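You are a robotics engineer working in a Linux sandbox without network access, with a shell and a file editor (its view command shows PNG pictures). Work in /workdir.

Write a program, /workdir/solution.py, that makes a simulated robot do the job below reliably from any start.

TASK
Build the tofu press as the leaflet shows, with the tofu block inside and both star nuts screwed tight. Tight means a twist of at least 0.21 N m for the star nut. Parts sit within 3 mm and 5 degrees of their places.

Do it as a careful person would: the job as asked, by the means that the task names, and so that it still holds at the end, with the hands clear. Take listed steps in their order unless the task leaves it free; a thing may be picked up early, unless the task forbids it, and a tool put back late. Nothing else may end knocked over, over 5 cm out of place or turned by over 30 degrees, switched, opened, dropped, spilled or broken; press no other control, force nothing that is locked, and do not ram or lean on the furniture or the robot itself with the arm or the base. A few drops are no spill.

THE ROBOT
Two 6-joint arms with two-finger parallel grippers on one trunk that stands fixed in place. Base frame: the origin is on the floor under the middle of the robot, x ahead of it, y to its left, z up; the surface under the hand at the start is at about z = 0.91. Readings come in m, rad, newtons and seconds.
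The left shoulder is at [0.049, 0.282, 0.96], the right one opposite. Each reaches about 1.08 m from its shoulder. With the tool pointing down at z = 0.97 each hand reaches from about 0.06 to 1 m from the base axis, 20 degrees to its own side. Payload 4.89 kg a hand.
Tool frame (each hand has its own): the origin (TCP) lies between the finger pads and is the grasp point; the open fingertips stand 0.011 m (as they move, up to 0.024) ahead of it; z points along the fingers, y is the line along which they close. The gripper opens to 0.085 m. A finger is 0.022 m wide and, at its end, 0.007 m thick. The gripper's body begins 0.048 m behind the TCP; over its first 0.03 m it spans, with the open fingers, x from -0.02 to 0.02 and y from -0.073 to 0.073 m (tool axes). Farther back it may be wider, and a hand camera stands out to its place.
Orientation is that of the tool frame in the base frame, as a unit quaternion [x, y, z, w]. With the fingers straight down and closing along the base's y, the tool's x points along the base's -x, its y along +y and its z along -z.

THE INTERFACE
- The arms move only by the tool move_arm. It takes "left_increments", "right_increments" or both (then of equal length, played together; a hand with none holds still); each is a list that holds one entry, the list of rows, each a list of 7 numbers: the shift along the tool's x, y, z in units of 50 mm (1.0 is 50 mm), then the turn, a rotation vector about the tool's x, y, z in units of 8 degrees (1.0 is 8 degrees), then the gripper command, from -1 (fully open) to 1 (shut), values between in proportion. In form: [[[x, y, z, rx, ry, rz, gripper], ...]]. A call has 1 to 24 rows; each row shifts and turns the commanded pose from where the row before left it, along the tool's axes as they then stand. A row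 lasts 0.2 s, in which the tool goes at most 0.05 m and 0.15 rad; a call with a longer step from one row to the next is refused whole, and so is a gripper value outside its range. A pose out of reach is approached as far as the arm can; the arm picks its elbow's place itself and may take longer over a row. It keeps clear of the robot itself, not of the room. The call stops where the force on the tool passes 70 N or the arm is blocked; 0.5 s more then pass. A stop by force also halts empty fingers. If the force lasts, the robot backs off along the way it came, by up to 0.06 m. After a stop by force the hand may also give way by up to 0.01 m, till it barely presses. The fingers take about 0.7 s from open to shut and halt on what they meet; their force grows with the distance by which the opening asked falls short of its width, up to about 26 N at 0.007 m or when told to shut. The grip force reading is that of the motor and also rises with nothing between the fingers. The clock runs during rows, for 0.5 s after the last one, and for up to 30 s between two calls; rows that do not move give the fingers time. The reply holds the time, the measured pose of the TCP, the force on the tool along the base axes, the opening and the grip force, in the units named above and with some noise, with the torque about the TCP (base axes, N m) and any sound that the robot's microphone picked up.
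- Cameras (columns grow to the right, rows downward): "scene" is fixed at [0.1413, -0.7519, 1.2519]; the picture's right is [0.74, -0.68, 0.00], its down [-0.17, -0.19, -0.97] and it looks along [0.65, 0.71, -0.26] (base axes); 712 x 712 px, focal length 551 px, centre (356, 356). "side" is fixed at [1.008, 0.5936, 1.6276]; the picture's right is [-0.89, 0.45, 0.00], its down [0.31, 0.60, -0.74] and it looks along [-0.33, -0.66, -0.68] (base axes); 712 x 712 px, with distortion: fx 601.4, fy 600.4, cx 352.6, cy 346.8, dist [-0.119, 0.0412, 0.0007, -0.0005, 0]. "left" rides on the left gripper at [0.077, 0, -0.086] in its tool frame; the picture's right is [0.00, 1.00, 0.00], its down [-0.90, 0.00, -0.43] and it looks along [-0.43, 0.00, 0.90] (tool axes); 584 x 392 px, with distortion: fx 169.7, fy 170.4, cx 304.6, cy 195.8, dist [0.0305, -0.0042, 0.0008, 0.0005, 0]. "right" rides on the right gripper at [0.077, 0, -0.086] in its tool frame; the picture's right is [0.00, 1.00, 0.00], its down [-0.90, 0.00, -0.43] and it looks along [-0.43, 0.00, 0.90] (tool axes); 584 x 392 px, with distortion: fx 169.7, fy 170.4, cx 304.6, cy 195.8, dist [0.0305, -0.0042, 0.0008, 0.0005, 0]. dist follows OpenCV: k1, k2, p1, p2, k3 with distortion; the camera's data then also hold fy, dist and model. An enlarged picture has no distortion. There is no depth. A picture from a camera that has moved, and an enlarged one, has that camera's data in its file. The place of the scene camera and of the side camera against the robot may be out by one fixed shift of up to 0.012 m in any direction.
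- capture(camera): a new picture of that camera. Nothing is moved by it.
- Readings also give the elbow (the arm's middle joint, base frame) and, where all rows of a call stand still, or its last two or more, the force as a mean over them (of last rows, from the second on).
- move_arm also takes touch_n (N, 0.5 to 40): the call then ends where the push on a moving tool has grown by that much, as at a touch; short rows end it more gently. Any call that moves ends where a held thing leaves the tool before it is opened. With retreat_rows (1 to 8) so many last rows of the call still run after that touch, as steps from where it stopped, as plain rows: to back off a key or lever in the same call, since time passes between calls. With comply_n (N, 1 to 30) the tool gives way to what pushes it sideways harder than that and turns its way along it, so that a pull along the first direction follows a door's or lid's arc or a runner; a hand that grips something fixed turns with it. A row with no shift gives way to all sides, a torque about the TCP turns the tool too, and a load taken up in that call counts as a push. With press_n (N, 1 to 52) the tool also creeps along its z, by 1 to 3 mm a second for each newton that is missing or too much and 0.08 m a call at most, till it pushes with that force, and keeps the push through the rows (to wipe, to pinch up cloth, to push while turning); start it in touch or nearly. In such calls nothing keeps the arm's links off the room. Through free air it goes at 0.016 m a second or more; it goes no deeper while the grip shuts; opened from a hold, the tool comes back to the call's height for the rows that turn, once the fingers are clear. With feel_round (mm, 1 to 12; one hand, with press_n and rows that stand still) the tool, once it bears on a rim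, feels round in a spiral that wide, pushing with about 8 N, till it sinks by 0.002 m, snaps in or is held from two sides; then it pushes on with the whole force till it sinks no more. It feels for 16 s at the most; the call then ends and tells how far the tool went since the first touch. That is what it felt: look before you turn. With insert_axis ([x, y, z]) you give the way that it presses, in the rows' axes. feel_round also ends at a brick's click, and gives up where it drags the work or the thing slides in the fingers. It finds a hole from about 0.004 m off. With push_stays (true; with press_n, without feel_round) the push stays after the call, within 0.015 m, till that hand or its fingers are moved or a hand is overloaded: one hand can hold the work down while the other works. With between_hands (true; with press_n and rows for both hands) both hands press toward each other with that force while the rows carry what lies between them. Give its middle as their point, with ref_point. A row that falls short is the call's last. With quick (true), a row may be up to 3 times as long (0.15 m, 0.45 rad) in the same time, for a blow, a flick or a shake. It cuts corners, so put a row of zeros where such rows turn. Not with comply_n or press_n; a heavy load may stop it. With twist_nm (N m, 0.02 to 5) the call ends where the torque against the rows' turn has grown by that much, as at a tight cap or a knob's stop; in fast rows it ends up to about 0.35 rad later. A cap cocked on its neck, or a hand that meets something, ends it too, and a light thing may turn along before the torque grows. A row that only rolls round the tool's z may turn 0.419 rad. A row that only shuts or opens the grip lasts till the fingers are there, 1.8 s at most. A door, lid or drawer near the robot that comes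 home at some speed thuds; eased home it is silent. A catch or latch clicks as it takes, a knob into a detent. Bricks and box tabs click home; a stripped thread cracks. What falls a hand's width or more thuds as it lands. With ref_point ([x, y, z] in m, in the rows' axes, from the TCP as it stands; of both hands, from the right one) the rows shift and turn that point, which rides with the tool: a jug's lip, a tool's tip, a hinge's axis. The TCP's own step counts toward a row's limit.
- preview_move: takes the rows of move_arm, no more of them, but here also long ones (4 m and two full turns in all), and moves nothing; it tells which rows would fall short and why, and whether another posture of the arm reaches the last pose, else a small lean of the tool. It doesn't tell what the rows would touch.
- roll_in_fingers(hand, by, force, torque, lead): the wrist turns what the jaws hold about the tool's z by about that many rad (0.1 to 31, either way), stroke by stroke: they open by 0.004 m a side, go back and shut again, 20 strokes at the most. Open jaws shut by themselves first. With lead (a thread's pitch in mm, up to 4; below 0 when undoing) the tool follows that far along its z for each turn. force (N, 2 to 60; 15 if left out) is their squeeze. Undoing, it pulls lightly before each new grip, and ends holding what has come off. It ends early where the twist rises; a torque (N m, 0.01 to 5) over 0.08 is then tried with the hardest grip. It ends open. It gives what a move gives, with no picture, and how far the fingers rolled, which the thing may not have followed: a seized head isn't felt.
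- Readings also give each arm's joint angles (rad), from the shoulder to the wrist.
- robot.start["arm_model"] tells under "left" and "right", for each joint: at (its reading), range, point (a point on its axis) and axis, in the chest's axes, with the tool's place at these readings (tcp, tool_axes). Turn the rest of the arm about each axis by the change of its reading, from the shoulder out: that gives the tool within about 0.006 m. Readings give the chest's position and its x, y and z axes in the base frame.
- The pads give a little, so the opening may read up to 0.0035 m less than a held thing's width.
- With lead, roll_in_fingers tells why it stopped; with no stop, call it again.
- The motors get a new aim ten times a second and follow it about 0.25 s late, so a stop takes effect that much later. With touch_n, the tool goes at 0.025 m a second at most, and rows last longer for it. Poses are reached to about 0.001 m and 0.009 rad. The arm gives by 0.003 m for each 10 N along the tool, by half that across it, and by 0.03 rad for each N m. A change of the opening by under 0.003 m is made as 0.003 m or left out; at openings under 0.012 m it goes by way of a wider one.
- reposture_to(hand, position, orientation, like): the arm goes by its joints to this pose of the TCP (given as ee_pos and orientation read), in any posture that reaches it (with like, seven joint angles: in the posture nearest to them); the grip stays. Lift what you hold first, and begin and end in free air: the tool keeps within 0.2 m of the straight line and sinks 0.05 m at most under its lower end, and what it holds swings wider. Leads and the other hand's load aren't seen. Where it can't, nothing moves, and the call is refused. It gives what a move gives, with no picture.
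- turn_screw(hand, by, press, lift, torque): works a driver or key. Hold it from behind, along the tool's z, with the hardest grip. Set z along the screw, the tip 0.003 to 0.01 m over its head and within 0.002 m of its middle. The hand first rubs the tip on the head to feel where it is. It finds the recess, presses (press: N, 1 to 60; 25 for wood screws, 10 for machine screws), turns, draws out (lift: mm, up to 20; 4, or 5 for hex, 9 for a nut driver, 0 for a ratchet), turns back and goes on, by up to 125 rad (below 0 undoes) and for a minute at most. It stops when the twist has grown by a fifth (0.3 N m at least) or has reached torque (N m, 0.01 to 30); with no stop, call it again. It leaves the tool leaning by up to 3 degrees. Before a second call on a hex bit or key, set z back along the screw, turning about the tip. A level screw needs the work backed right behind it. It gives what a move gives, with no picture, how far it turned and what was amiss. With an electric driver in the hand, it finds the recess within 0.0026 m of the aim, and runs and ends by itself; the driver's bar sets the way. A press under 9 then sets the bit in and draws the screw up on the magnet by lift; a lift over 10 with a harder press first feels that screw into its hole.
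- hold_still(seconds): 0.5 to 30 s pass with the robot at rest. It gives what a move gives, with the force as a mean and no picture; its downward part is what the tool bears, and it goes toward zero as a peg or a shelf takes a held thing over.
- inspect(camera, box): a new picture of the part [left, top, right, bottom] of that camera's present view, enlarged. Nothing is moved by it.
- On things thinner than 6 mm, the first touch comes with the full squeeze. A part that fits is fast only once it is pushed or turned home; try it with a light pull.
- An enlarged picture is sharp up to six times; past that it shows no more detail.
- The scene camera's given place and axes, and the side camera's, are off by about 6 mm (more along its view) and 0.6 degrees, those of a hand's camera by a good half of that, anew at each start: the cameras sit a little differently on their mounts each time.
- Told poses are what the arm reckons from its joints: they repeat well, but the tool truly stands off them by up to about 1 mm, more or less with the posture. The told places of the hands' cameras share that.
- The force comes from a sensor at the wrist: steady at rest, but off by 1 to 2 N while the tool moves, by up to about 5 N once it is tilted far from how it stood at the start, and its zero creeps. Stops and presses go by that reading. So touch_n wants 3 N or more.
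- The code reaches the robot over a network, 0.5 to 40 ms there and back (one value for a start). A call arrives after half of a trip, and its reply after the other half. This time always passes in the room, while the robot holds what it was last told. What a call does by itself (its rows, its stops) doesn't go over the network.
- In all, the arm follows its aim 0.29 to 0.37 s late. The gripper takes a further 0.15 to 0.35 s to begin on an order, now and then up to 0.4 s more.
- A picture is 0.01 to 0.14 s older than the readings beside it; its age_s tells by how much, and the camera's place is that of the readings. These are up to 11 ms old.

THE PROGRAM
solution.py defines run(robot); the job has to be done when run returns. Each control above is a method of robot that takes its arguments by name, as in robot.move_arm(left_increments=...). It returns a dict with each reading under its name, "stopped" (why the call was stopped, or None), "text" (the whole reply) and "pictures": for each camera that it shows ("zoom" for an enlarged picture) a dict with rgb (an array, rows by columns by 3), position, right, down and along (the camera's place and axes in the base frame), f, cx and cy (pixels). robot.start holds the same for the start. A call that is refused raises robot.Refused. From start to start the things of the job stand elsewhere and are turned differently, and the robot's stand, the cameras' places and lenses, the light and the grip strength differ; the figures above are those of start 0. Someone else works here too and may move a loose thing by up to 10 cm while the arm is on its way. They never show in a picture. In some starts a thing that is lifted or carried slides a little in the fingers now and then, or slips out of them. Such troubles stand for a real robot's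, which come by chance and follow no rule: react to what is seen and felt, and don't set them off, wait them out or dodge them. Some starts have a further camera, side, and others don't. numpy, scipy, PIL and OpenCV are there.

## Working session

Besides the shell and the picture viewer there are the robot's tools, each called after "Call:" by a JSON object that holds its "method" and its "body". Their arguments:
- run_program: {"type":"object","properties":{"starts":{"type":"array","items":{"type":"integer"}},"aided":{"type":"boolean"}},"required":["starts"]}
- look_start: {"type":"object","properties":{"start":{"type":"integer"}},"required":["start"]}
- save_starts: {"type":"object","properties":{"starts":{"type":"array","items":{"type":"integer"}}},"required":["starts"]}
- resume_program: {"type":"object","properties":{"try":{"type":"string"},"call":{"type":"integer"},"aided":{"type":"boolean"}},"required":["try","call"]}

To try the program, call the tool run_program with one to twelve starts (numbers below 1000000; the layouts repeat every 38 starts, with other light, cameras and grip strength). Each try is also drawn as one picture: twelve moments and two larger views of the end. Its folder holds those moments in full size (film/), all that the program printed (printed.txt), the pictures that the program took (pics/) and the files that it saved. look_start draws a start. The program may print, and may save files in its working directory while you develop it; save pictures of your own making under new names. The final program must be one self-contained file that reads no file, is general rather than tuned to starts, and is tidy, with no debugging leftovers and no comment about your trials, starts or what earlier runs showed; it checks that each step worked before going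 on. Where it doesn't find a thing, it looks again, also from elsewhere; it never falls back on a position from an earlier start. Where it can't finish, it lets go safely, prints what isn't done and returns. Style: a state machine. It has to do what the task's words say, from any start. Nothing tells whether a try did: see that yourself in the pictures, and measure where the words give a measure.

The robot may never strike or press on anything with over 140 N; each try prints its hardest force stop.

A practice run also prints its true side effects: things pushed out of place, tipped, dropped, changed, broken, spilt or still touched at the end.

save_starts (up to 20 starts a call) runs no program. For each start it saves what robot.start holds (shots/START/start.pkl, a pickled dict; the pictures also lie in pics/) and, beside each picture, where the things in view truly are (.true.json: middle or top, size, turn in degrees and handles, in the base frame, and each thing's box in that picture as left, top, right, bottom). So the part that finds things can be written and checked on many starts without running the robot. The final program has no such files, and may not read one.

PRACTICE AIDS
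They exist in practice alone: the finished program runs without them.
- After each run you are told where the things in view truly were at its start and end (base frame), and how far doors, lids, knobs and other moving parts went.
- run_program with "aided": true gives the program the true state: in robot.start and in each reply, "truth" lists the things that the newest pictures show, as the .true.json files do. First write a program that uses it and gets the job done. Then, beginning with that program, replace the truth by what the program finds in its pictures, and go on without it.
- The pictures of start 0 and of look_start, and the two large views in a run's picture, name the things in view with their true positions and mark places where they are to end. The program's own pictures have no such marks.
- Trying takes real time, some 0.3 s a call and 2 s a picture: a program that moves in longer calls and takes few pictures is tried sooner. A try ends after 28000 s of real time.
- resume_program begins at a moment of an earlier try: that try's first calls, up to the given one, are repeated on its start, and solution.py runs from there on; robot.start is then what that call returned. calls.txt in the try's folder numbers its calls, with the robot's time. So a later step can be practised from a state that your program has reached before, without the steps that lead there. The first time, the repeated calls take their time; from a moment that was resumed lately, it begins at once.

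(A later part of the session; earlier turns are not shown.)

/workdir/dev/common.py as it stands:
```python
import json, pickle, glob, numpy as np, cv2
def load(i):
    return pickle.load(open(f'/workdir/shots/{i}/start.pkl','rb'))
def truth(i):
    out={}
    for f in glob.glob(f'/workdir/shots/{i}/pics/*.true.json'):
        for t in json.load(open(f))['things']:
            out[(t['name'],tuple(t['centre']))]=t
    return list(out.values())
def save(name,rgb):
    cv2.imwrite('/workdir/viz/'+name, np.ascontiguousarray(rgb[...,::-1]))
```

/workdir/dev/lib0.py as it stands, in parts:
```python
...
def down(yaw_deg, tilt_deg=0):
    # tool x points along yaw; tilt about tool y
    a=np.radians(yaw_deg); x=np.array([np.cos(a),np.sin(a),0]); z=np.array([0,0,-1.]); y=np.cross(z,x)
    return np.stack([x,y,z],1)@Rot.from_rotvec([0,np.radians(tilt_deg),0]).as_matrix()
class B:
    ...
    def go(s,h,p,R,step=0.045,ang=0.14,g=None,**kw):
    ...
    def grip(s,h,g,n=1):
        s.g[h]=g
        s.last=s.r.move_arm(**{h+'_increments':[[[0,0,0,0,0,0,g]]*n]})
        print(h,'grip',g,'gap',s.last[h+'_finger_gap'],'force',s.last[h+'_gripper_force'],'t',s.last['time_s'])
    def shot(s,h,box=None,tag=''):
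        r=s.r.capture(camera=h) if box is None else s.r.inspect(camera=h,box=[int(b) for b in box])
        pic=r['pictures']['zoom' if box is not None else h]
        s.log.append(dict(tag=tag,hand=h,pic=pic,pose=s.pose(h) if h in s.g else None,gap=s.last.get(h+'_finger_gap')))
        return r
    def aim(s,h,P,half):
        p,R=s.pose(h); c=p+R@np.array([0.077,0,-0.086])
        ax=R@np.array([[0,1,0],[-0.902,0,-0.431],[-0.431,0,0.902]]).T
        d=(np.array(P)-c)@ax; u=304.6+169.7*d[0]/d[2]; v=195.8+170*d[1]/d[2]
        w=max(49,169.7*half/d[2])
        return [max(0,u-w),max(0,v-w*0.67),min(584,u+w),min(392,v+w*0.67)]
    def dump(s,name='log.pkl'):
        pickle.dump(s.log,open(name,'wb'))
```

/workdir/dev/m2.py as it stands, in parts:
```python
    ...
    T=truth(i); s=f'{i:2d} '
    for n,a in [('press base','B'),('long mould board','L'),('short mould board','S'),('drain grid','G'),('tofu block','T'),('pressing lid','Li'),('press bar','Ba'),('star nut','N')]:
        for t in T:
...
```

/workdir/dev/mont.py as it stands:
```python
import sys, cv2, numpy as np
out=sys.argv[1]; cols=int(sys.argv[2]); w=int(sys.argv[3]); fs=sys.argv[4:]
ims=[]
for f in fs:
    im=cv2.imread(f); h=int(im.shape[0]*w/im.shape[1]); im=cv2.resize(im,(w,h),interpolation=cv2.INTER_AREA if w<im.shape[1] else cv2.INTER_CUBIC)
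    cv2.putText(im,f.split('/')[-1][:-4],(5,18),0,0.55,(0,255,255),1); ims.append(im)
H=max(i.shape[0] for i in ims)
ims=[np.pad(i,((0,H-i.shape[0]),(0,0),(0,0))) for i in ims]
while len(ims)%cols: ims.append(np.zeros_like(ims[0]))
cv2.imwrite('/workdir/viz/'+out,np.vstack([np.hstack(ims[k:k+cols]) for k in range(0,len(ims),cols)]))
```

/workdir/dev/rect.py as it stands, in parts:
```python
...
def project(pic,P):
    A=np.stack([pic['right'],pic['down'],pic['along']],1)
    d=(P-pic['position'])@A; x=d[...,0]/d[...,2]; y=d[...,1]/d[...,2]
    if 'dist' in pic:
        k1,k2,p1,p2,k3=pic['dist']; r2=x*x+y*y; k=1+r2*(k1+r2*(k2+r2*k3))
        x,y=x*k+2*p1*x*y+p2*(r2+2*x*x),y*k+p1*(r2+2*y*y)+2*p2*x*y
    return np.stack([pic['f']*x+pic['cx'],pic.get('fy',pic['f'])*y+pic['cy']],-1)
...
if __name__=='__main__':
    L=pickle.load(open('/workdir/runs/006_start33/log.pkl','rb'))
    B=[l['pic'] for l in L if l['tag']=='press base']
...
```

View /workdir/viz/a.png

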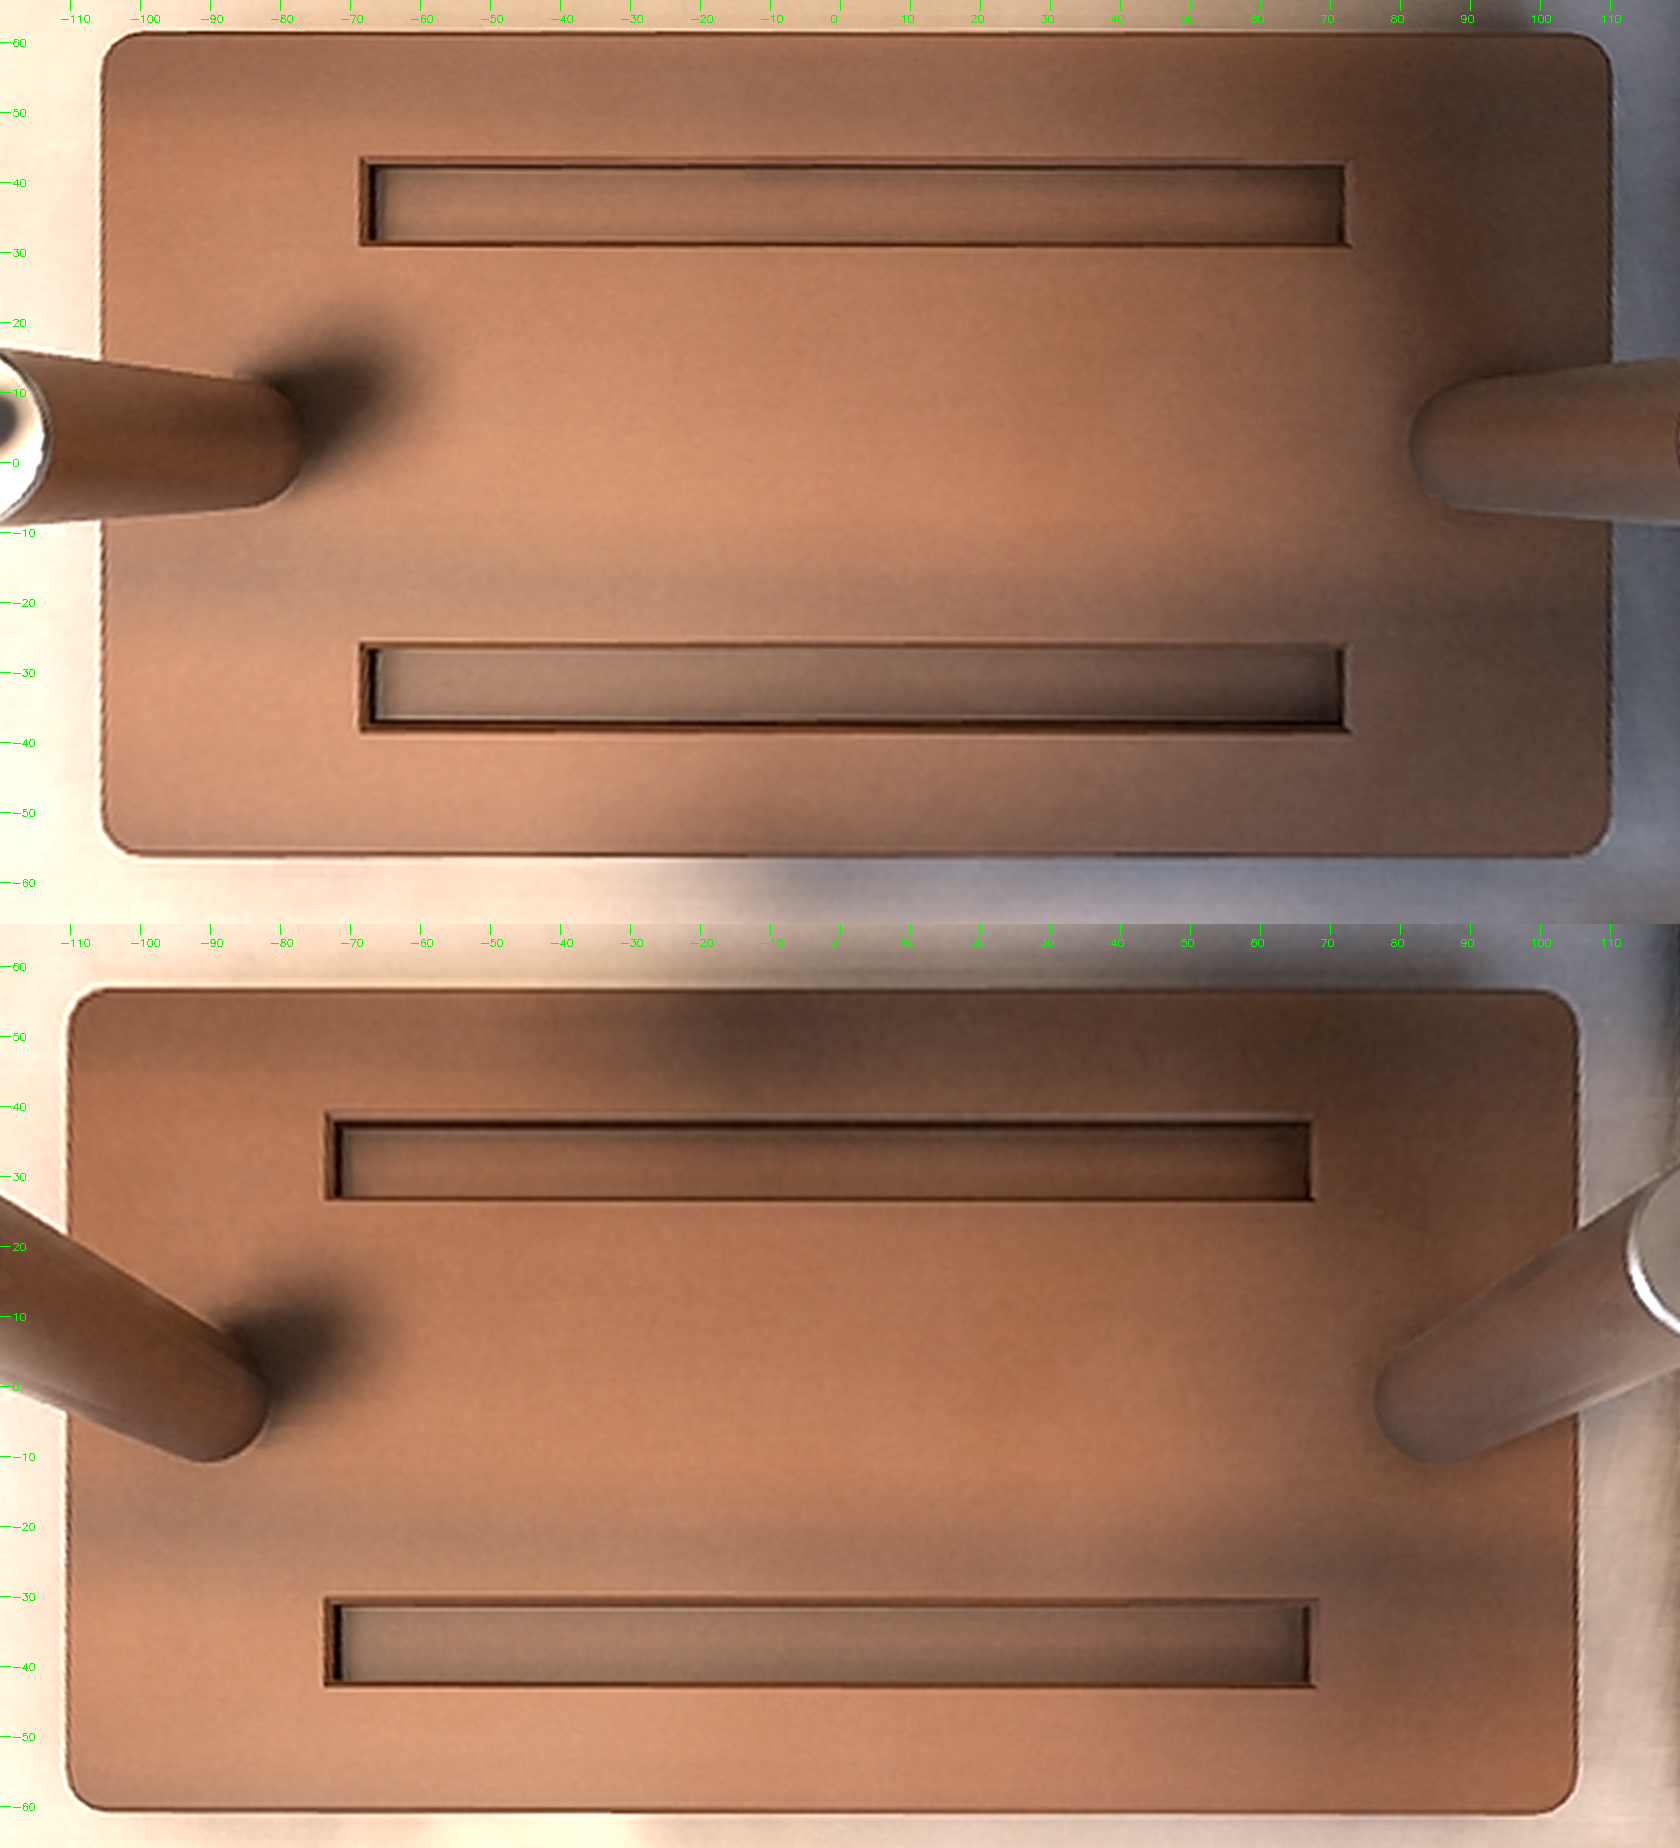

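```bash
cd /workdir/dev && cat > reach.py <<'EOF'
from common import *
from scipy.spatial.transform import Rotation as Rot
from lib0 import down
s=load(0)
for h in('left','right'):
    m=s['arm_model'][h]; P=np.array(m['point']);A=np.array(m['axis']);t=np.array(m['tcp'])
    n=A[1]
    fl=lambda v:v-n*(v@n)
    print(h,np.linalg.norm(fl(P[3]-P[1])),np.linalg.norm(fl(P[4]-P[3])),(P[5]-P[0])@n,(t-P[5])@A[5],(t-P[5])@np.array(m['tool_axes'])[2])
def ext(h,p,R):
    sg=1 if h=='left' else -1
    o=np.array([0.06,0.42*sg,0.96]); W=p-0.2421*R[:,2]-o
    d=np.hypot(W[0],W[1]); a=np.arctan2(W[1],W[0])+sg*np.arcsin(0.134/d)
    n=np.array([-np.sin(a),np.cos(a),0]); j5=np.cross(R[:,2],n); j5/=np.linalg.norm(j5)
    W1=W-0.1*j5; W1=W1-n*(W1@n)
    return np.linalg.norm(W1)
if __name__=='__main__':
  for i in range(38):
    T=truth(i); out=f'{i:2d} '
    Ls=sorted([t for t in T if t['name']=='long mould board'],key=lambda t:t['centre'][0])
    for t in Ls:
        yaw=t['yaw']%180; u=np.array([np.cos(np.radians(yaw)),np.sin(np.radians(yaw)),0])
        for h in('left','right'):
            out+=h[0]+':'
            for tilt,off in((0,0),(30,-0.03),(45,-0.03)):
                R=down(yaw,tilt)
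                assert R[:,2]@u>=-1e-6
                tip=np.array([*t['centre'][:2],0.971-0.018+0.015])+u*off
                out+='%4.0f'%(1e3*(0.817-ext(h,tip-0.024*R[:,2],R)))
            out+=' '
        out+='| '
    b=[t for t in T if t['name']=='press base'][0]; yaw=b['yaw']%180; u=np.array([np.cos(np.radians(yaw)),np.sin(np.radians(yaw)),0])
    for sg in(-1,1):
        out+=' post'
        for h in('left','right'): out+='%4.0f'%(1e3*(0.817-ext(h,np.array([*b['centre'][:2],1.055])+sg*0.0865*u,down(0))))
    print(out,'yaw',Ls[0]['yaw']%180)
EOF
python3 reach.py
```

```text
left 0.42496219138260166 0.39198349442241287 -0.13395607999999998 0.09999131000000001 0.24210395
right 0.42500465408625604 0.39209378925607563 0.13404484 -0.09995506999999998 0.24203762
 0 l: -27  64  93 r:-125  44  96 | l: -62  25  53 r:-129  39  91 |  post  34 142 post -13 -12 yaw 37.0
 1 l:  64 190 230 r:-125  39  90 | l:  37 158 196 r:-117  50 101 |  post 132 142 post  81 -14 yaw 27.0
 2 l:  53 173 210 r:-151  15  67 | l:  24 138 174 r:-147  21  73 |  post 113 116 post  62 -41 yaw 32.0
 3 l: -30  39  61 r:-131  33  85 | l: -69  -3  18 r:-143  20  71 |  post  17 144 post -21  -8 yaw 46.0
 4 l: -10  84 114 r:-207 -40  11 | l: -44  46  74 r:-212 -46   5 |  post  63  72 post  -9 -88 yaw 44.0
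 5 l:  -1 116 152 r:-211 -44   7 | l: -32  81 115 r:-210 -42   9 |  post 125  76 post  43 -83 yaw 35.0
 6 l:  55 180 219 r:-158   7  58 | l:  26 146 183 r:-152  15  66 |  post 100 118 post  61 -37 yaw 30.0
 7 l:  27  72  87 r:-182 -27  21 | l: -13  30  44 r:-200 -48  -0 |  post 122 122 post  77 -34 yaw 62.0
 8 l: -39  38  63 r:-236 -74 -24 | l: -77  -2  21 r:-247 -87 -38 |  post  40  66 post  -4 -89 yaw 51.0
 9 l: 152 223 246 r: -65 105 159 | l: 115 181 204 r: -70  99 152 |  post 165 191 post 139  38 yaw 49.0
10 l:  -2 129 169 r:-160   4  54 | l: -29  96 135 r:-152  14  65 |  post  69 124 post  37 -28 yaw 24.0
11 l: 103 137 149 r:-138  17  66 | l:  62  94 105 r:-156  -4  44 |  post 167 145 post 110 -12 yaw 66.0
12 l:  59 164 197 r:-186 -18  33 | l:  26 126 157 r:-189 -21  31 |  post 130 101 post  79 -57 yaw 42.0
13 l:  12 136 175 r:-206 -39  11 | l: -16 103 140 r:-201 -34  17 |  post 131 105 post  81 -53 yaw 32.0
14 l: -41 -12  -2 r:-189 -43   3 | l: -82 -54 -45 r:-211 -68 -23 |  post   9 113 post  -3 -30 yaw 64.0
15 l: -38  61  92 r:-111  59 112 | l: -72  23  53 r:-112  56 109 |  post -13 135 post -47 -14 yaw 32.0
16 l:  83 187 220 r: -94  75 128 | l:  50 150 181 r: -92  78 131 |  post 106 186 post  83  35 yaw 35.0
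17 l: -21  37  57 r: -83  81 134 | l: -60  -4  15 r: -94  67 119 |  post  13 170 post  11  30 yaw 46.0
18 l: -15   4  10 r:-212 -73 -29 | l: -57 -39 -33 r:-237-101 -58 |  post  71  79 post  31 -76 yaw 71.0
19 l:  30 153 191 r:-230 -63 -13 | l:   1 119 155 r:-227 -60  -9 |  post 146  49 post  59-111 yaw 36.0
20 l: -39  62  93 r:-143  26  78 | l: -73  24  54 r:-145  23  75 |  post  20 130 post  -2 -18 yaw 34.0
21 l:   4 102 133 r:-227 -61 -10 | l: -29  65  94 r:-231 -65 -15 |  post  66  19 post  11-139 yaw 45.0
22 l: 112 166 185 r: -68  98 151 | l:  72 124 141 r: -79  85 137 |  post 150 190 post 112  36 yaw 53.0
23 l: 115 217 250 r:-117  52 105 | l:  82 179 210 r:-116  54 106 |  post 170 136 post 113 -21 yaw 40.0
24 l: -11  57  79 r:-143  21  73 | l: -49  16  38 r:-153   9  60 |  post  86 111 post  44 -44 yaw 48.0
25 l: 122 193 216 r: -91  78 131 | l:  85 152 174 r: -97  70 123 |  post 167 169 post 118  13 yaw 50.0
26 l:   4 124 161 r:-165   2  53 | l: -26  89 125 r:-161   6  58 |  post  76 121 post  30 -34 yaw 30.0
27 l:  70 138 161 r:-115  51 104 | l:  32  97 118 r:-124  40  92 |  post 128 168 post  86  13 yaw 50.0
28 l:  18 130 165 r:-262 -95 -45 | l: -14  94 128 r:-264 -97 -47 |  post 139  38 post  61-123 yaw 43.0
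29 l: -12  95 128 r:-217 -49   2 | l: -45  58  90 r:-219 -52  -1 |  post 124  95 post  78 -62 yaw 39.0
30 l: -14   9  17 r: -97  52 101 | l: -55 -34 -26 r:-118  28  75 |  post  17 193 post  15  53 yaw 60.0
31 l:  82 182 214 r: -52 118 171 | l:  49 144 174 r: -50 120 174 |  post 103 226 post  90  79 yaw 33.0
32 l:  53 146 176 r:-140  29  81 | l:  18 107 136 r:-143  25  78 |  post 110 124 post  69 -32 yaw 42.0
33 l: 121 178 197 r:  -8 162 217 | l:  82 136 154 r: -15 153 208 |  post 144 229 post 129  80 yaw 47.0
34 l: -12  59  81 r: -78  89 143 | l: -49  17  39 r: -86  79 132 |  post  33 193 post  21  49 yaw 42.0
35 l:   4 103 134 r:-207 -39  12 | l: -30  64  94 r:-211 -45   7 |  post 101  79 post  61 -77 yaw 43.0
36 l:   3  90 118 r:-181 -14  37 | l: -33  51  77 r:-188 -22  29 |  post  75  75 post  28 -81 yaw 45.0
37 l: -24 -10  -6 r:-151 -11  35 | l: -66 -53 -49 r:-175 -38   7 |  post  11 149 post  -6   4 yaw 67.0
```

```bash
mkdir -p /workdir/src && cd /workdir/src && cat > a_geometry.py <<'EOF'
import math
import cv2
import numpy as np
from scipy import ndimage
from scipy.spatial.transform import Rotation

MM = 1e-3
DEG = math.pi / 180
UP = np.array([0.0, 0.0, 1.0])


# ---------------------------------------------------------------------------
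# Poses are 4 x 4 matrices
# ---------------------------------------------------------------------------

def pose(position=(0, 0, 0), rotation=np.eye(3)):
    T = np.eye(4)
    T[:3, :3] = rotation
    T[:3, 3] = position
    return T


def shift(x=0.0, y=0.0, z=0.0):
    return pose((x, y, z))


def turn(x=0.0, y=0.0, z=0.0):
    return pose(rotation=Rotation.from_rotvec([x, y, z]).as_matrix())


def twist(v):
    return shift(*v[:3]) @ turn(*v[3:])


def untwist(T):
    return np.r_[T[:3, 3], Rotation.from_matrix(T[:3, :3]).as_rotvec()]


def inv(T):
    return pose(-T[:3, :3].T @ T[:3, 3], T[:3, :3].T)


def apply(T, points):
    return np.asarray(points) @ T[:3, :3].T + T[:3, 3]


def heading(T):
    return math.atan2(T[1, 0], T[0, 0])


def wrap(angle, period=2 * math.pi):
    return (angle + period / 2) % period - period / 2


def unit(v):
    v = np.asarray(v, float)
    return v / np.maximum(np.linalg.norm(v, axis=-1, keepdims=True), 1e-12)


def norm(v):
    return float(np.linalg.norm(v))


# ---------------------------------------------------------------------------
# Edge models
# ---------------------------------------------------------------------------

def rounded(length, width, radius, steps=4):
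    """Anticlockwise outline of a rectangle with round corners."""
    points = []
    for k, (sx, sy) in enumerate([(1, 1), (-1, 1), (-1, -1), (1, -1)]):
        for a in (np.linspace(0, 90, steps + 1) if radius else [0]):
            a = (a + 90 * k) * DEG
            points.append([sx * (length / 2 - radius) + radius * math.cos(a),
                           sy * (width / 2 - radius) + radius * math.sin(a)])
    return np.array(points)


def circle(radius, count=24):
    a = np.arange(count) * 2 * math.pi / count
    return np.c_[np.cos(a), np.sin(a)] * np.reshape(radius, (-1, 1))


class Shape:
    """Points along a part's edges and the boxes that its bulk fills. Built in mm, kept in m."""

    def __init__(self, spacing=2.5):
        self.spacing = spacing
        self.samples = np.zeros((0, 14))
        self.boxes = []

    point = property(lambda self: self.samples[:, 0:3])
    tangent = property(lambda self: self.samples[:, 3:6])
    face_a = property(lambda self: self.samples[:, 6:9])
    face_b = property(lambda self: self.samples[:, 9:12])
    convex = property(lambda self: self.samples[:, 12] > 0)
    span = property(lambda self: self.samples[:, 13])

    def prism(self, outline, bottom, top, chamfer=0.0, frame=np.eye(4), hole=False, rims=(True, True)):
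        """Add the edges of an outline drawn from bottom to top, its rims chamfered."""
        ring = np.c_[outline, np.zeros(len(outline))][::-1 if hole else 1]
        out = np.cross(unit(np.roll(ring, -1, 0) - ring), UP)
        before = np.roll(out, 1, 0)
        inner = ring - chamfer * (out + before) / (1 + (out * before).sum(1))[:, None]
        rows = []

        def edge(p, q, a, b, convex, count):
            along = (np.arange(count)[:, None] + 0.5) / count
            rest = np.r_[unit(q - p), a, b, convex, norm(q - p) / count * MM]
            rows.append(np.c_[(p + along * (q - p)) * MM, np.tile(rest, (count, 1))])

        for i in range(len(ring)):
            j = (i + 1) % len(ring)
            count = max(1, round(norm(ring[j] - ring[i]) / self.spacing))
            for z, sense, shown in ((bottom, -1, rims[0]), (top, 1, rims[1])):
                cap = sense * UP
                if not shown:
                    edge(ring[i] + z * UP, ring[j] + z * UP, out[i], -cap, False, count)
                elif chamfer:
                    bevel = unit(out[i] + cap)
                    low = z * UP - chamfer * cap
                    edge(inner[i] + z * UP, inner[j] + z * UP, cap, bevel, True, count)
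                    edge(ring[i] + low, ring[j] + low, bevel, out[i], True, count)
                else:
                    edge(ring[i] + z * UP, ring[j] + z * UP, cap, out[i], True, count)
            edge(ring[i] + (bottom + chamfer) * UP, ring[i] + (top - chamfer) * UP, before[i], out[i],
                 np.cross(before[i], out[i])[2] > 0, max(1, round((top - bottom) / self.spacing)))
        self._add(np.vstack(rows), frame)
        return self

    def bulk(self, xs, ys, zs, frame=np.eye(4)):
        """Add a box that hides what lies behind it."""
        low, high = np.sort(np.array([xs, ys, zs], float), 1).T * MM
        self.boxes.append((frame @ shift(*(low + high) / 2), (high - low) / 2))
        return self

    def join(self, other, frame):
        """Add another shape, standing at the given pose."""
        self._add(other.samples.copy(), frame)
        self.boxes += [(frame @ T, half) for T, half in other.boxes]
        return self

    def _add(self, rows, frame):
        for k in range(0, 12, 3):
            rows[:, k:k + 3] = rows[:, k:k + 3] @ frame[:3, :3].T
        rows[:, :3] += frame[:3, 3]
        self.samples = np.vstack([self.samples, rows])

    def boxes_at(self, T):
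        return [(T @ B, half) for B, half in self.boxes]


def hidden(points, eye, boxes):
    """Which points have a box between them and the eye."""
    result = np.zeros(len(points), bool)
    for T, half in boxes:
        origin = (eye - T[:3, 3]) @ T[:3, :3]
        ray = (points - eye) @ T[:3, :3]
        ray[np.abs(ray) < 1e-9] = 1e-9
        a, b = (-half - origin) / ray, (half - origin) / ray
        enter, leave = np.minimum(a, b).max(1), np.maximum(a, b).min(1)
        result |= (enter < leave) & (enter < 0.997) & (leave > 0)
    return result
EOF
cat > /workdir/dev/ba.py <<'EOF'
import sys,pickle; sys.path.insert(0,'/workdir/src')
from a_geometry import *
from common import save
from scipy.optimize import least_squares
UPR=turn(x=math.pi/2)   # outline (x,z) -> extruded along -y
def board(L,H,T,nx,nw,nd,c,cc,top):
    h=L/2; a,b=nx-nw/2,nx+nw/2
    pts=[(-h,0),(h,0),(h,H),(b,H),(b,H-nd),(a,H-nd),(a,H),(-a,H),(-a,H-nd),(-b,H-nd),(-b,H),(-h,H)]
    P=np.array(pts,float)
    if cc:
        Q=[]
        for i in range(len(P)):
            u,v=unit(P[i]-P[i-1]),unit(P[(i+1)%len(P)]-P[i])
            if u[0]*v[1]-u[1]*v[0]>0: Q+=[P[i]-cc*u,P[i]+cc*v]
            else: Q.append(P[i])
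        P=np.array(Q)
    if not top: P=(P*[1,-1]+[0,H])[::-1]
    s=Shape().prism(P,-T/2,T/2,c,UPR)
    e=0.9; Z=(lambda z0,z1:(z0,z1)) if top else (lambda z0,z1:(H-z0,H-z1))
    s.bulk((-h+e,h-e),(-T/2+e,T/2-e),Z(e,H-nd-e)).bulk((-a+e,a-e),(-T/2+e,T/2-e),Z(e,H-e))
    for g in(-1,1): s.bulk((g*(b+e),g*(h-e)),(-T/2+e,T/2-e),Z(e,H-e))
    return s
def m_base(L,W,r,top,c,gl,gw,gy,gd,px,pr,sh,sr,H,foot,gc):
    s=Shape().prism(rounded(L,W,r),foot,top,c).bulk((-L/2+3,L/2-3),(-W/2+1,W/2-1),(0,top-gd-.5))
    for g in(-1,1):
        s.prism(rounded(gl,gw,0)+[0,g*gy],top-gd,top,gc,hole=True,rims=(False,True))
        s.prism(circle(pr)+[g*px,0],top,sh,0.8,rims=(False,True)).prism(circle(sr)+[g*px,0],sh,H,0.8,rims=(False,True))
        for a in(0,30,60):
            F=shift(g*px*MM)@turn(z=a*DEG)
            s.bulk((-pr*.68,pr*.68),(-pr*.68,pr*.68),(top,sh-.5),F).bulk((-sr*.68,sr*.68),(-sr*.68,sr*.68),(top,H-.5),F)
        s.bulk((-L/2+3,L/2-3),(g*(gy+gw/2+.6),g*(W/2-1)),(0,top-.6)).bulk((g*(gl/2+.6),g*(L/2-1)),(-W/2+3,W/2-3),(0,top-.6))
    s.bulk((-L/2+3,L/2-3),(-gy+gw/2+.6,gy-gw/2-.6),(0,top-.6))
    return s
def m_grid(L,W,H,r,c,sw,sl,sp,sc):
    s=Shape().prism(rounded(L,W,r,2),0,H,c).bulk((-L/2+1,L/2-1),(-W/2+1,W/2-1),(0,H-1.2))
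    for k in range(-2,3): s.prism(rounded(sw,sl,0)+[k*sp,0],0,H,sc,hole=True)
    return s
def m_lid(L,W,H,r,c,hl,hw,HH,hc):
    s=Shape().prism(rounded(L,W,r,2),0,H,c).bulk((-L/2+1,L/2-1),(-W/2+1,W/2-1),(0,H-.6))
    s.prism(rounded(hl,hw,1.5,2),H,HH,hc,rims=(False,True)).bulk((-hl/2+.7,hl/2-.7),(-hw/2+.7,hw/2-.7),(H,HH-.7))
    return s
def m_bar(L,W,H,r,c,hx,hr,hc):
    s=Shape().prism(rounded(L,W,r),0,H,c).bulk((-L/2+3,L/2-3),(-W/2+1,W/2-1),(0,H-1.3))
    for g in(-1,1): s.prism(circle(hr,16)+[g*hx,0],0,H,hc,hole=True)
    return s
def m_tofu(L,W,H,r,c):
    return Shape().prism(rounded(L,W,r,2),0,H,c).bulk((-L/2+1,L/2-1),(-W/2+1,W/2-1),(0,H-1))
def m_nut(r0,a1,a2,z0,H,c,br):
    th=np.arange(48)*2*math.pi/48+math.pi/2
    s=Shape().prism(circle(r0+a1*np.cos(6*th)+a2*np.cos(12*th),48),z0,H,c).prism(circle(br),0,z0,0)
    for a in(0,60,120): s.bulk((-6,6),(-13.5,13.5),(z0+.3,H-.6),turn(z=(a+30)*DEG))
    for a in(0,30,60): s.bulk((-br*.68,br*.68),(-br*.68,br*.68),(0,z0),turn(z=a*DEG))
    return s
def lab(rgb):
    L=cv2.cvtColor(rgb.astype(np.float32)/255,cv2.COLOR_RGB2Lab); return cv2.GaussianBlur(L,(0,0),0.7)
def campose(pic):
    R=np.stack([pic['right'],pic['down'],pic['along']],1); u,_,v=np.linalg.svd(R); return pose(pic['position'],u@v)
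def proj(pic,C,P):
    d=apply(inv(C),P); return d[:,:2]/d[:,2:]*pic['f']+[pic['cx']-.5,pic['cy']-.5]
def visible(shape,T,C,pic,boxes=()):
    eye=apply(inv(T),C[:3,3]); v=unit(eye-shape.point)
    a=(v*shape.face_a).sum(1); b=(v*shape.face_b).sum(1)
    sil=(a*b<0)&shape.convex; cre=(a>0.05)&(b>0.05)&((shape.face_a*shape.face_b).sum(1)<0.8)
    idx=np.nonzero(sil|cre)[0]; P=apply(T,shape.point[idx])
    ok=~hidden(P,C[:3,3],shape.boxes_at(T)+list(boxes)); uv=proj(pic,C,P)
    h,w=pic['rgb'].shape[:2]; ok&=(uv[:,0]>4)&(uv[:,0]<w-5)&(uv[:,1]>4)&(uv[:,1]<h-5)
    return idx[ok],sil[idx[ok]]
def match(pic,C,shape,T,idx,gate):
    P=apply(T,shape.point[idx]); uv=proj(pic,C,P); t=proj(pic,C,P+shape.tangent[idx]@T[:3,:3].T*MM)-uv
    tn=unit(t); n=tn[:,::-1]*[1,-1]; sc=pic['f']*MM/apply(inv(C),P)[:,2]
    R=int(gate*sc.max()+3); s=np.arange(-R*2,R*2+1)/2
    g=0
    for k in(-.4,-.2,0,.2,.4):
        q=(uv+t*(k*shape.span[idx]/MM)[:,None])[:,None]+s[None,:,None]*n[:,None]; q=q.astype(np.float32)
        g=g+cv2.remap(pic['lab'],q[...,0],q[...,1],cv2.INTER_CUBIC,borderMode=cv2.BORDER_REPLICATE)/5
    G=np.linalg.norm(g[:,2:]-g[:,:-2],axis=2); s=s[1:-1]
    pk=np.zeros_like(G); pk[:,1:-1]=G[:,1:-1]*((G[:,1:-1]>G[:,:-2])&(G[:,1:-1]>=G[:,2:]))
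    val=pk/(pk+4)*np.exp(-0.5*(s[None]/(0.6*gate*sc[:,None]))**2); k=val.argmax(1).clip(1,len(s)-2); i=np.arange(len(k))
    d=s[k]+0.5*0.5*(G[i,k-1]-G[i,k+1])/np.minimum(G[i,k-1]-2*G[i,k]+G[i,k+1],-1e-6)
    ok=(pk[i,k]>0.8)&(np.abs(d)<gate*sc)
    return uv+n*d[:,None],n,sc,ok*(pk[i,k]/(pk[i,k]+3))
MODELS=dict(
 base=(m_base,dict(L=212,W=116,r=6,top=18,c=1,gl=138,gw=11,gy=34,gd=6,px=86.5,pr=8,sh=92,sr=4,H=114,foot=2,gc=1)),
 grid=(m_grid,dict(L=88,W=55,H=9,r=2,c=1,sw=4.5,sl=39,sp=15,sc=1)),
 lid=(m_lid,dict(L=88,W=55,H=9,r=2,c=1,hl=50,hw=20,HH=31,hc=1)),
 bar=(m_bar,dict(L=204,W=26,H=14,r=6,c=1,hx=86.5,hr=4.6,hc=1)),
 tofu=(m_tofu,dict(L=84,W=52,H=33,r=2,c=1.2)),
 nut=(m_nut,dict(r0=15.3,a1=1.7,a2=0.0,z0=10,H=23,c=1,br=8)),
 long=(lambda **k:board(top=True,**k),dict(L=136,H=56,T=10,nx=50.5,nw=11,nd=25,c=1,cc=0)),
 short=(lambda **k:board(top=False,**k),dict(L=104,H=50,T=10,nx=34,nw=11,nd=25,c=1,cc=0)))
def draw(pic,C,shape,T,boxes=(),k=3):
    im=cv2.resize(pic['rgb'],None,fx=k,fy=k,interpolation=cv2.INTER_CUBIC)
    idx,sil=visible(shape,T,C,pic,boxes); uv=(proj(pic,C,apply(T,shape.point[idx]))+.5)*k-.5
    for q,s in zip(uv,sil): cv2.circle(im,(int(q[0]*16),int(q[1]*16)),20,(0,255,0) if s else (0,200,255),-1,cv2.LINE_AA,4)
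    return im
def bundle(views,objs,free,cams,gates=(5,3,2,1.2,.8,.5,.4),fixcam=False,persig=(0.3,0.05)):
    """views: (pic,camname,[obj indexes]); objs: [kind,T]; free: {kind:[param]}"""
    vd=[np.zeros(6) for v in views]
    for gate in gates:
        shapes={k:MODELS[k][0](**MODELS[k][1]) for k in set(o[0] for o in objs)}
        keys=[(k,p) for k in free for p in free[k]] if gate<1.3 else []
        dsh={}
        for k,p in keys:
            for e in(0.02,-0.02):
                q=dict(MODELS[k][1]); q[p]+=e; s2=MODELS[k][0](**q)
                if len(s2.point)==len(shapes[k].point): break
            dsh[k,p]=(s2.point-shapes[k].point)/e
        cn=list(cams); n=6*len(cn)+3*len(objs)+len(keys)+6*len(views); Hs=np.zeros((n,n)); bs=np.zeros(n); res=[]
        for vi,(pic,cam,ois) in enumerate(views):
            if 'lab' not in pic: pic['lab']=lab(pic['rgb'])
            C=campose(pic)@twist(cams[cam]+vd[vi])
            for oi in ois:
                k,T=objs[oi]; sh=shapes[k]
                others=[b for j,(kk,TT) in enumerate(objs) if j!=oi and norm(TT[:3,3]-T[:3,3])<.15 for b in shapes[kk].boxes_at(TT)]
                idx,sil=visible(sh,T,C,pic,others+[(shift(*T[:2,3],0.922-.05),np.array([.2,.2,.05]))]*(k in('long','short')))
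                if gate>1.3: idx,sil=idx[sil],sil[sil]
                if len(idx)<5: continue
                q,nn,sc,w=match(pic,C,sh,T,idx,gate); w=w*np.where(sil,1,.4)*sh.span[idx]/2.5e-3
                f=lambda C,T,p=sh.point[idx]:((proj(pic,C,apply(T,p))-q)*nn).sum(1)/sc
                r=f(C,T); J=np.zeros((len(r),n))
                for a in range(6):
                    e=np.zeros(6); e[a]=1e-6; d=(f(C@twist(e),T)-r)/1e-6
                    J[:,6*cn.index(cam)+a]=d; J[:,n-6*len(views)+6*vi+a]=d
                for a,ax in enumerate((0,1,5)):
                    e=np.zeros(6); e[ax]=1e-6; J[:,6*len(cn)+3*oi+a]=(f(C,T@twist(e))-r)/1e-6
                for a,(kk,p) in enumerate(keys):
                    if kk==k: J[:,6*len(cn)+3*len(objs)+a]=(f(C,T,sh.point[idx]+dsh[kk,p][idx]*1e-3)-r)/1e-3
                w=w/(1+(r/(gate*.5))**2)/0.3**2; Hs+=J.T@(J*w[:,None]); bs-=J.T@(w*r); res.append(np.c_[r,w])
        for i,c in enumerate(cn):
            pr=1/np.r_[[6e-3]*3,[.6*DEG]*3]**2; Hs[6*i:6*i+6,6*i:6*i+6]+=np.diag(pr); bs[6*i:6*i+6]-=pr*cams[c]
        for i in range(len(views)):
            o=n-6*len(views)+6*i; pr=1/np.r_[[persig[0]*1e-3]*3,[persig[1]*DEG]*3]**2*(100 if gate>2.5 else 1); Hs[o:o+6,o:o+6]+=np.diag(pr); bs[o:o+6]-=pr*vd[i]
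        Hs+=np.eye(n)*3; x=np.linalg.solve(Hs,bs)
        for i,c in enumerate(cn): cams[c]=cams[c]+x[6*i:6*i+6]
        for i,o in enumerate(objs):
            d=x[6*len(cn)+3*i:][:3]; o[1]=o[1]@twist([d[0],d[1],0,0,0,d[2]])
        for a,(k,p) in enumerate(keys): MODELS[k][1][p]+=x[6*len(cn)+3*len(objs)+a]
        for i in range(len(views)): vd[i]=vd[i]+x[n-6*len(views)+6*i:][:6]
        res=np.vstack(res)
    print('rms',np.sqrt((res[:,0]**2*res[:,1]).sum()/res[:,1].sum()))
    for c in cams: print(c,np.round(cams[c][:3]*1e3,2),np.round(cams[c][3:]/DEG,3))
    for k in free: print(k,{p:round(float(v),2) for p,v in MODELS[k][1].items()})
    for k,T in objs: print(k,np.round(T[:3,3],4),round(heading(T)/DEG,2))
    print('per view',np.round(np.std(vd,0)/np.r_[[MM]*3,[DEG]*3],3))
    return [campose(v[0])@twist(cams[v[1]]+d) for v,d in zip(views,vd)]
def at(x,y,z,yaw): return shift(x,y,z)@turn(z=yaw*DEG)
if __name__=='__main__':
    L=pickle.load(open('/workdir/runs/006_start33/log.pkl','rb'))
    objs=[['base',at(.608,-.014,.91,46)],['grid',at(.391,-.247,.91,-151)],['lid',at(.462,-.141,.91,-37)],['bar',at(.515,.108,.91,-135)],['tofu',at(.395,-.04,.915,-131)],['nut',at(.357,-.146,.91,142)],
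      ['long',at(.755,.133,.915,-133)],['long',at(.787,.103,.915,-133)],['short',at(.691,.194,.915,-133)],['short',at(.723,.164,.915,-133)]]
    tg={'press base':[0],'drain grid':[1],'pressing lid':[2],'press bar':[3],'tofu block':[4],'star nut':[5],'long mould board':[6,7,9],'short mould board':[8,9]}
    views=[(l['pic'],l['hand'],tg[l['tag']]) for l in L]
    cams={'left':np.zeros(6),'right':np.zeros(6)}
    bundle([v for v in views if v[2][0] in(0,1,3)],objs,{},cams,gates=(8,8,5,5,3,3,2,2))
    free=dict(base='r top gl gw gy gd px pr sh sr gc'.split(),grid='L W r c sw sl sp sc'.split(),lid='L W H c hl hw'.split(),bar='L W r hx hr hc'.split(),tofu='L W c'.split(),nut='r0 a1 a2 z0 br'.split(),long='L T nx nw nd c'.split(),short='L T nx nw nd c'.split())
    Cs=bundle(views,objs,free,cams,gates=(3,3,2,2,1.2,1.2,1.2,1.2,.8,.8,.8,.5,.5,.5,.4,.4,.4))
    pickle.dump((objs,cams,{k:v[1] for k,v in MODELS.items()}),open('/workdir/dev/ba1.pkl','wb'))
    for i,(v,C) in enumerate(zip(views,Cs)):
        k,T=objs[v[2][0]]; save(f'ba{i}.png',draw(v[0],C,MODELS[k][0](**MODELS[k][1]),T))
EOF
cd /workdir/dev && time python3 ba.py
```

```text
rms 0.34915656041873544
left [-2.98  0.66  4.55] [-0.015  0.054  0.079]
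right [ 3.33  2.37 -0.1 ] [-0.301 -0.55   0.151]
base [ 0.6083 -0.0142  0.91  ] 45.87
grid [ 0.3922 -0.2478  0.91  ] -151.39
lid [ 0.462 -0.141  0.91 ] -37.0
bar [0.5153 0.1074 0.91  ] -134.58
tofu [ 0.395 -0.04   0.915] -131.0
nut [ 0.357 -0.146  0.91 ] 142.0
long [0.755 0.133 0.915] -133.0
long [0.787 0.103 0.915] -133.0
short [0.691 0.194 0.915] -133.0
short [0.723 0.164 0.915] -133.0
per view [0.182 0.334 0.94  0.034 0.037 0.052]
rms 0.07221091432835307
left [-2.66  0.49  4.27] [-0.097 -0.017  0.096]
right [ 1.54  3.46 -0.17] [ 0.004 -0.026  0.2  ]
base {'L': 212.0, 'W': 116.0, 'r': 6.06, 'top': 19.5, 'c': 1.0, 'gl': 136.96, 'gw': 10.65, 'gy': 34.01, 'gd': 5.05, 'px': 86.14, 'pr': 9.01, 'sh': 93.39, 'sr': 3.92, 'H': 114.0, 'foot': 2.0, 'gc': 1.05}
grid {'L': 88.04, 'W': 54.99, 'H': 9.0, 'r': 2.04, 'c': 0.97, 'sw': 3.9, 'sl': 37.88, 'sp': 15.01, 'sc': 1.02}
lid {'L': 88.28, 'W': 55.15, 'H': 8.43, 'r': 2.0, 'c': -0.0, 'hl': 52.15, 'hw': 22.04, 'HH': 31.0, 'hc': 1.0}
bar {'L': 203.39, 'W': 26.07, 'H': 14.0, 'r': 7.63, 'c': 1.0, 'hx': 85.54, 'hr': 4.7, 'hc': 0.04}
tofu {'L': 84.06, 'W': 52.03, 'H': 33.0, 'r': 2.0, 'c': 1.97}
nut {'r0': 15.57, 'a1': 1.62, 'a2': -0.0, 'z0': 10.01, 'H': 23.0, 'c': 1.0, 'br': 8.6}
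long {'L': 135.85, 'H': 56.0, 'T': 10.04, 'nx': 50.4, 'nw': 10.91, 'nd': 25.01, 'c': 1.0, 'cc': 0.0}
short {'L': 103.93, 'H': 50.0, 'T': 10.06, 'nx': 33.95, 'nw': 10.7, 'nd': 25.35, 'c': 1.02, 'cc': 0.0}
base [ 0.6082 -0.0144  0.91  ] 45.86
grid [ 0.3922 -0.2478  0.91  ] -151.31
lid [ 0.4637 -0.1411  0.91  ] -37.33
bar [0.5153 0.1075 0.91  ] -134.56
tofu [ 0.3962 -0.0401  0.915 ] -130.84
nut [ 0.3577 -0.1462  0.91  ] 141.89
long [0.7546 0.1328 0.915 ] -133.48
long [0.7865 0.1026 0.915 ] -133.48
short [0.6909 0.1933 0.915 ] -133.47
short [0.7228 0.163  0.915 ] -133.45
per view [0.073 0.106 0.107 0.015 0.012 0.013]
real	0m18.244s
user	0m25.402s
sys	0m0.528s
```

```bash
cd /workdir && python3 dev/mont.py a.png 2 1000 viz/ba6.png viz/ba10.png viz/ba17.png viz/ba23.png viz/ba27.png viz/ba28.png
cat > solution.py <<'EOF'
import sys,os,time
sys.path.insert(0,'/workdir/dev')
import numpy as np
from lib0 import *
from scipy.spatial.transform import Rotation as Rot
def run(robot):
    b=B(robot)
    T={}
    for t in robot.start['truth'] : T.setdefault(t['name'],[]).append(t)
    b.go('right',[0.3,-0.45,1.25],down(180))
    def look(h,P,az,el,dist,half,tag,go=True):
        # camera looks along azimuth az, elevation el below horizontal; camera above the tool
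        R=down(az,90-el+25.5-8); a=np.radians(az);e=np.radians(el)
        d=np.array([np.cos(a)*np.cos(e),np.sin(a)*np.cos(e),-np.sin(e)])
        p=np.array(P)-d*dist-R@np.array([0.077,0,-0.086])
        b.go(h,p,R); b.shot(h,b.aim(h,P,half),tag)
    base=np.array(T['press base'][0]['centre']); u=np.array([np.cos(np.radians(46)),np.sin(np.radians(46)),0])
    b.go('left',[0.4,0.3,1.2],down(90))
    b.go('left',[0.4,0.3,1.2],down(0))
    b.go('left',[0.4,0.25,1.15],down(-44,60))
    look('left',base,-44,35,0.28,0.13,'press base')
    for s in(-1,1):
        b.shot('left',b.aim('left',base+s*0.086*u+[0,0,0.03],0.03),'press base')
        b.shot('left',b.aim('left',base+s*0.086*u+[0,0,-0.04],0.03),'press base')
        b.shot('left',b.aim('left',np.array(T['press bar'][0]['centre'])+s*0.086*u,0.03),'press bar')
    look('left',T['short mould board'][0]['centre'],-44,40,0.24,0.08,'short mould board')
    b.shot('left',b.aim('left',T['long mould board'][0]['centre'],0.08),'long mould board')
    b.go('left',[0.4,0.25,1.15],down(-44,60))
    look('left',T['tofu block'][0]['centre'],-60,35,0.28,0.07,'tofu block')
    b.shot('left',b.aim('left',T['star nut'][0]['centre'],0.03),'star nut')
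    b.shot('left',b.aim('left',T['pressing lid'][0]['centre'],0.05),'pressing lid')
    b.go('left',[0.4,0.25,1.2],down(-44,0))
    b.go('left',[0.515,0.108,1.1],down(-44,0))
    for g in(-1,0,0.75):
        b.grip('left',g); b.shot('left',[190,130,420,290],'fingers')
    b.shot('left')
    for cam in('scene','side'):
        pic=robot.start['pictures'][cam]
        for P,w in [(b.pose('left')[0]+[0,0,0.06],75),(T['star nut'][0]['centre'],40)]:
            d=(np.array(P)-pic['position'])@np.stack([pic['right'],pic['down'],pic['along']],1); uu=pic['cx']+pic['f']*d[0]/d[2]; v=pic['cy']+pic['f']*d[1]/d[2]
            try: b.shot(cam,[max(0,uu-w),max(0,v-w),min(712,uu+w),min(712,v+w)],'grip')
            except robot.Refused as e: print(e)
    b.dump()
EOF
```

```text
(no output)
```

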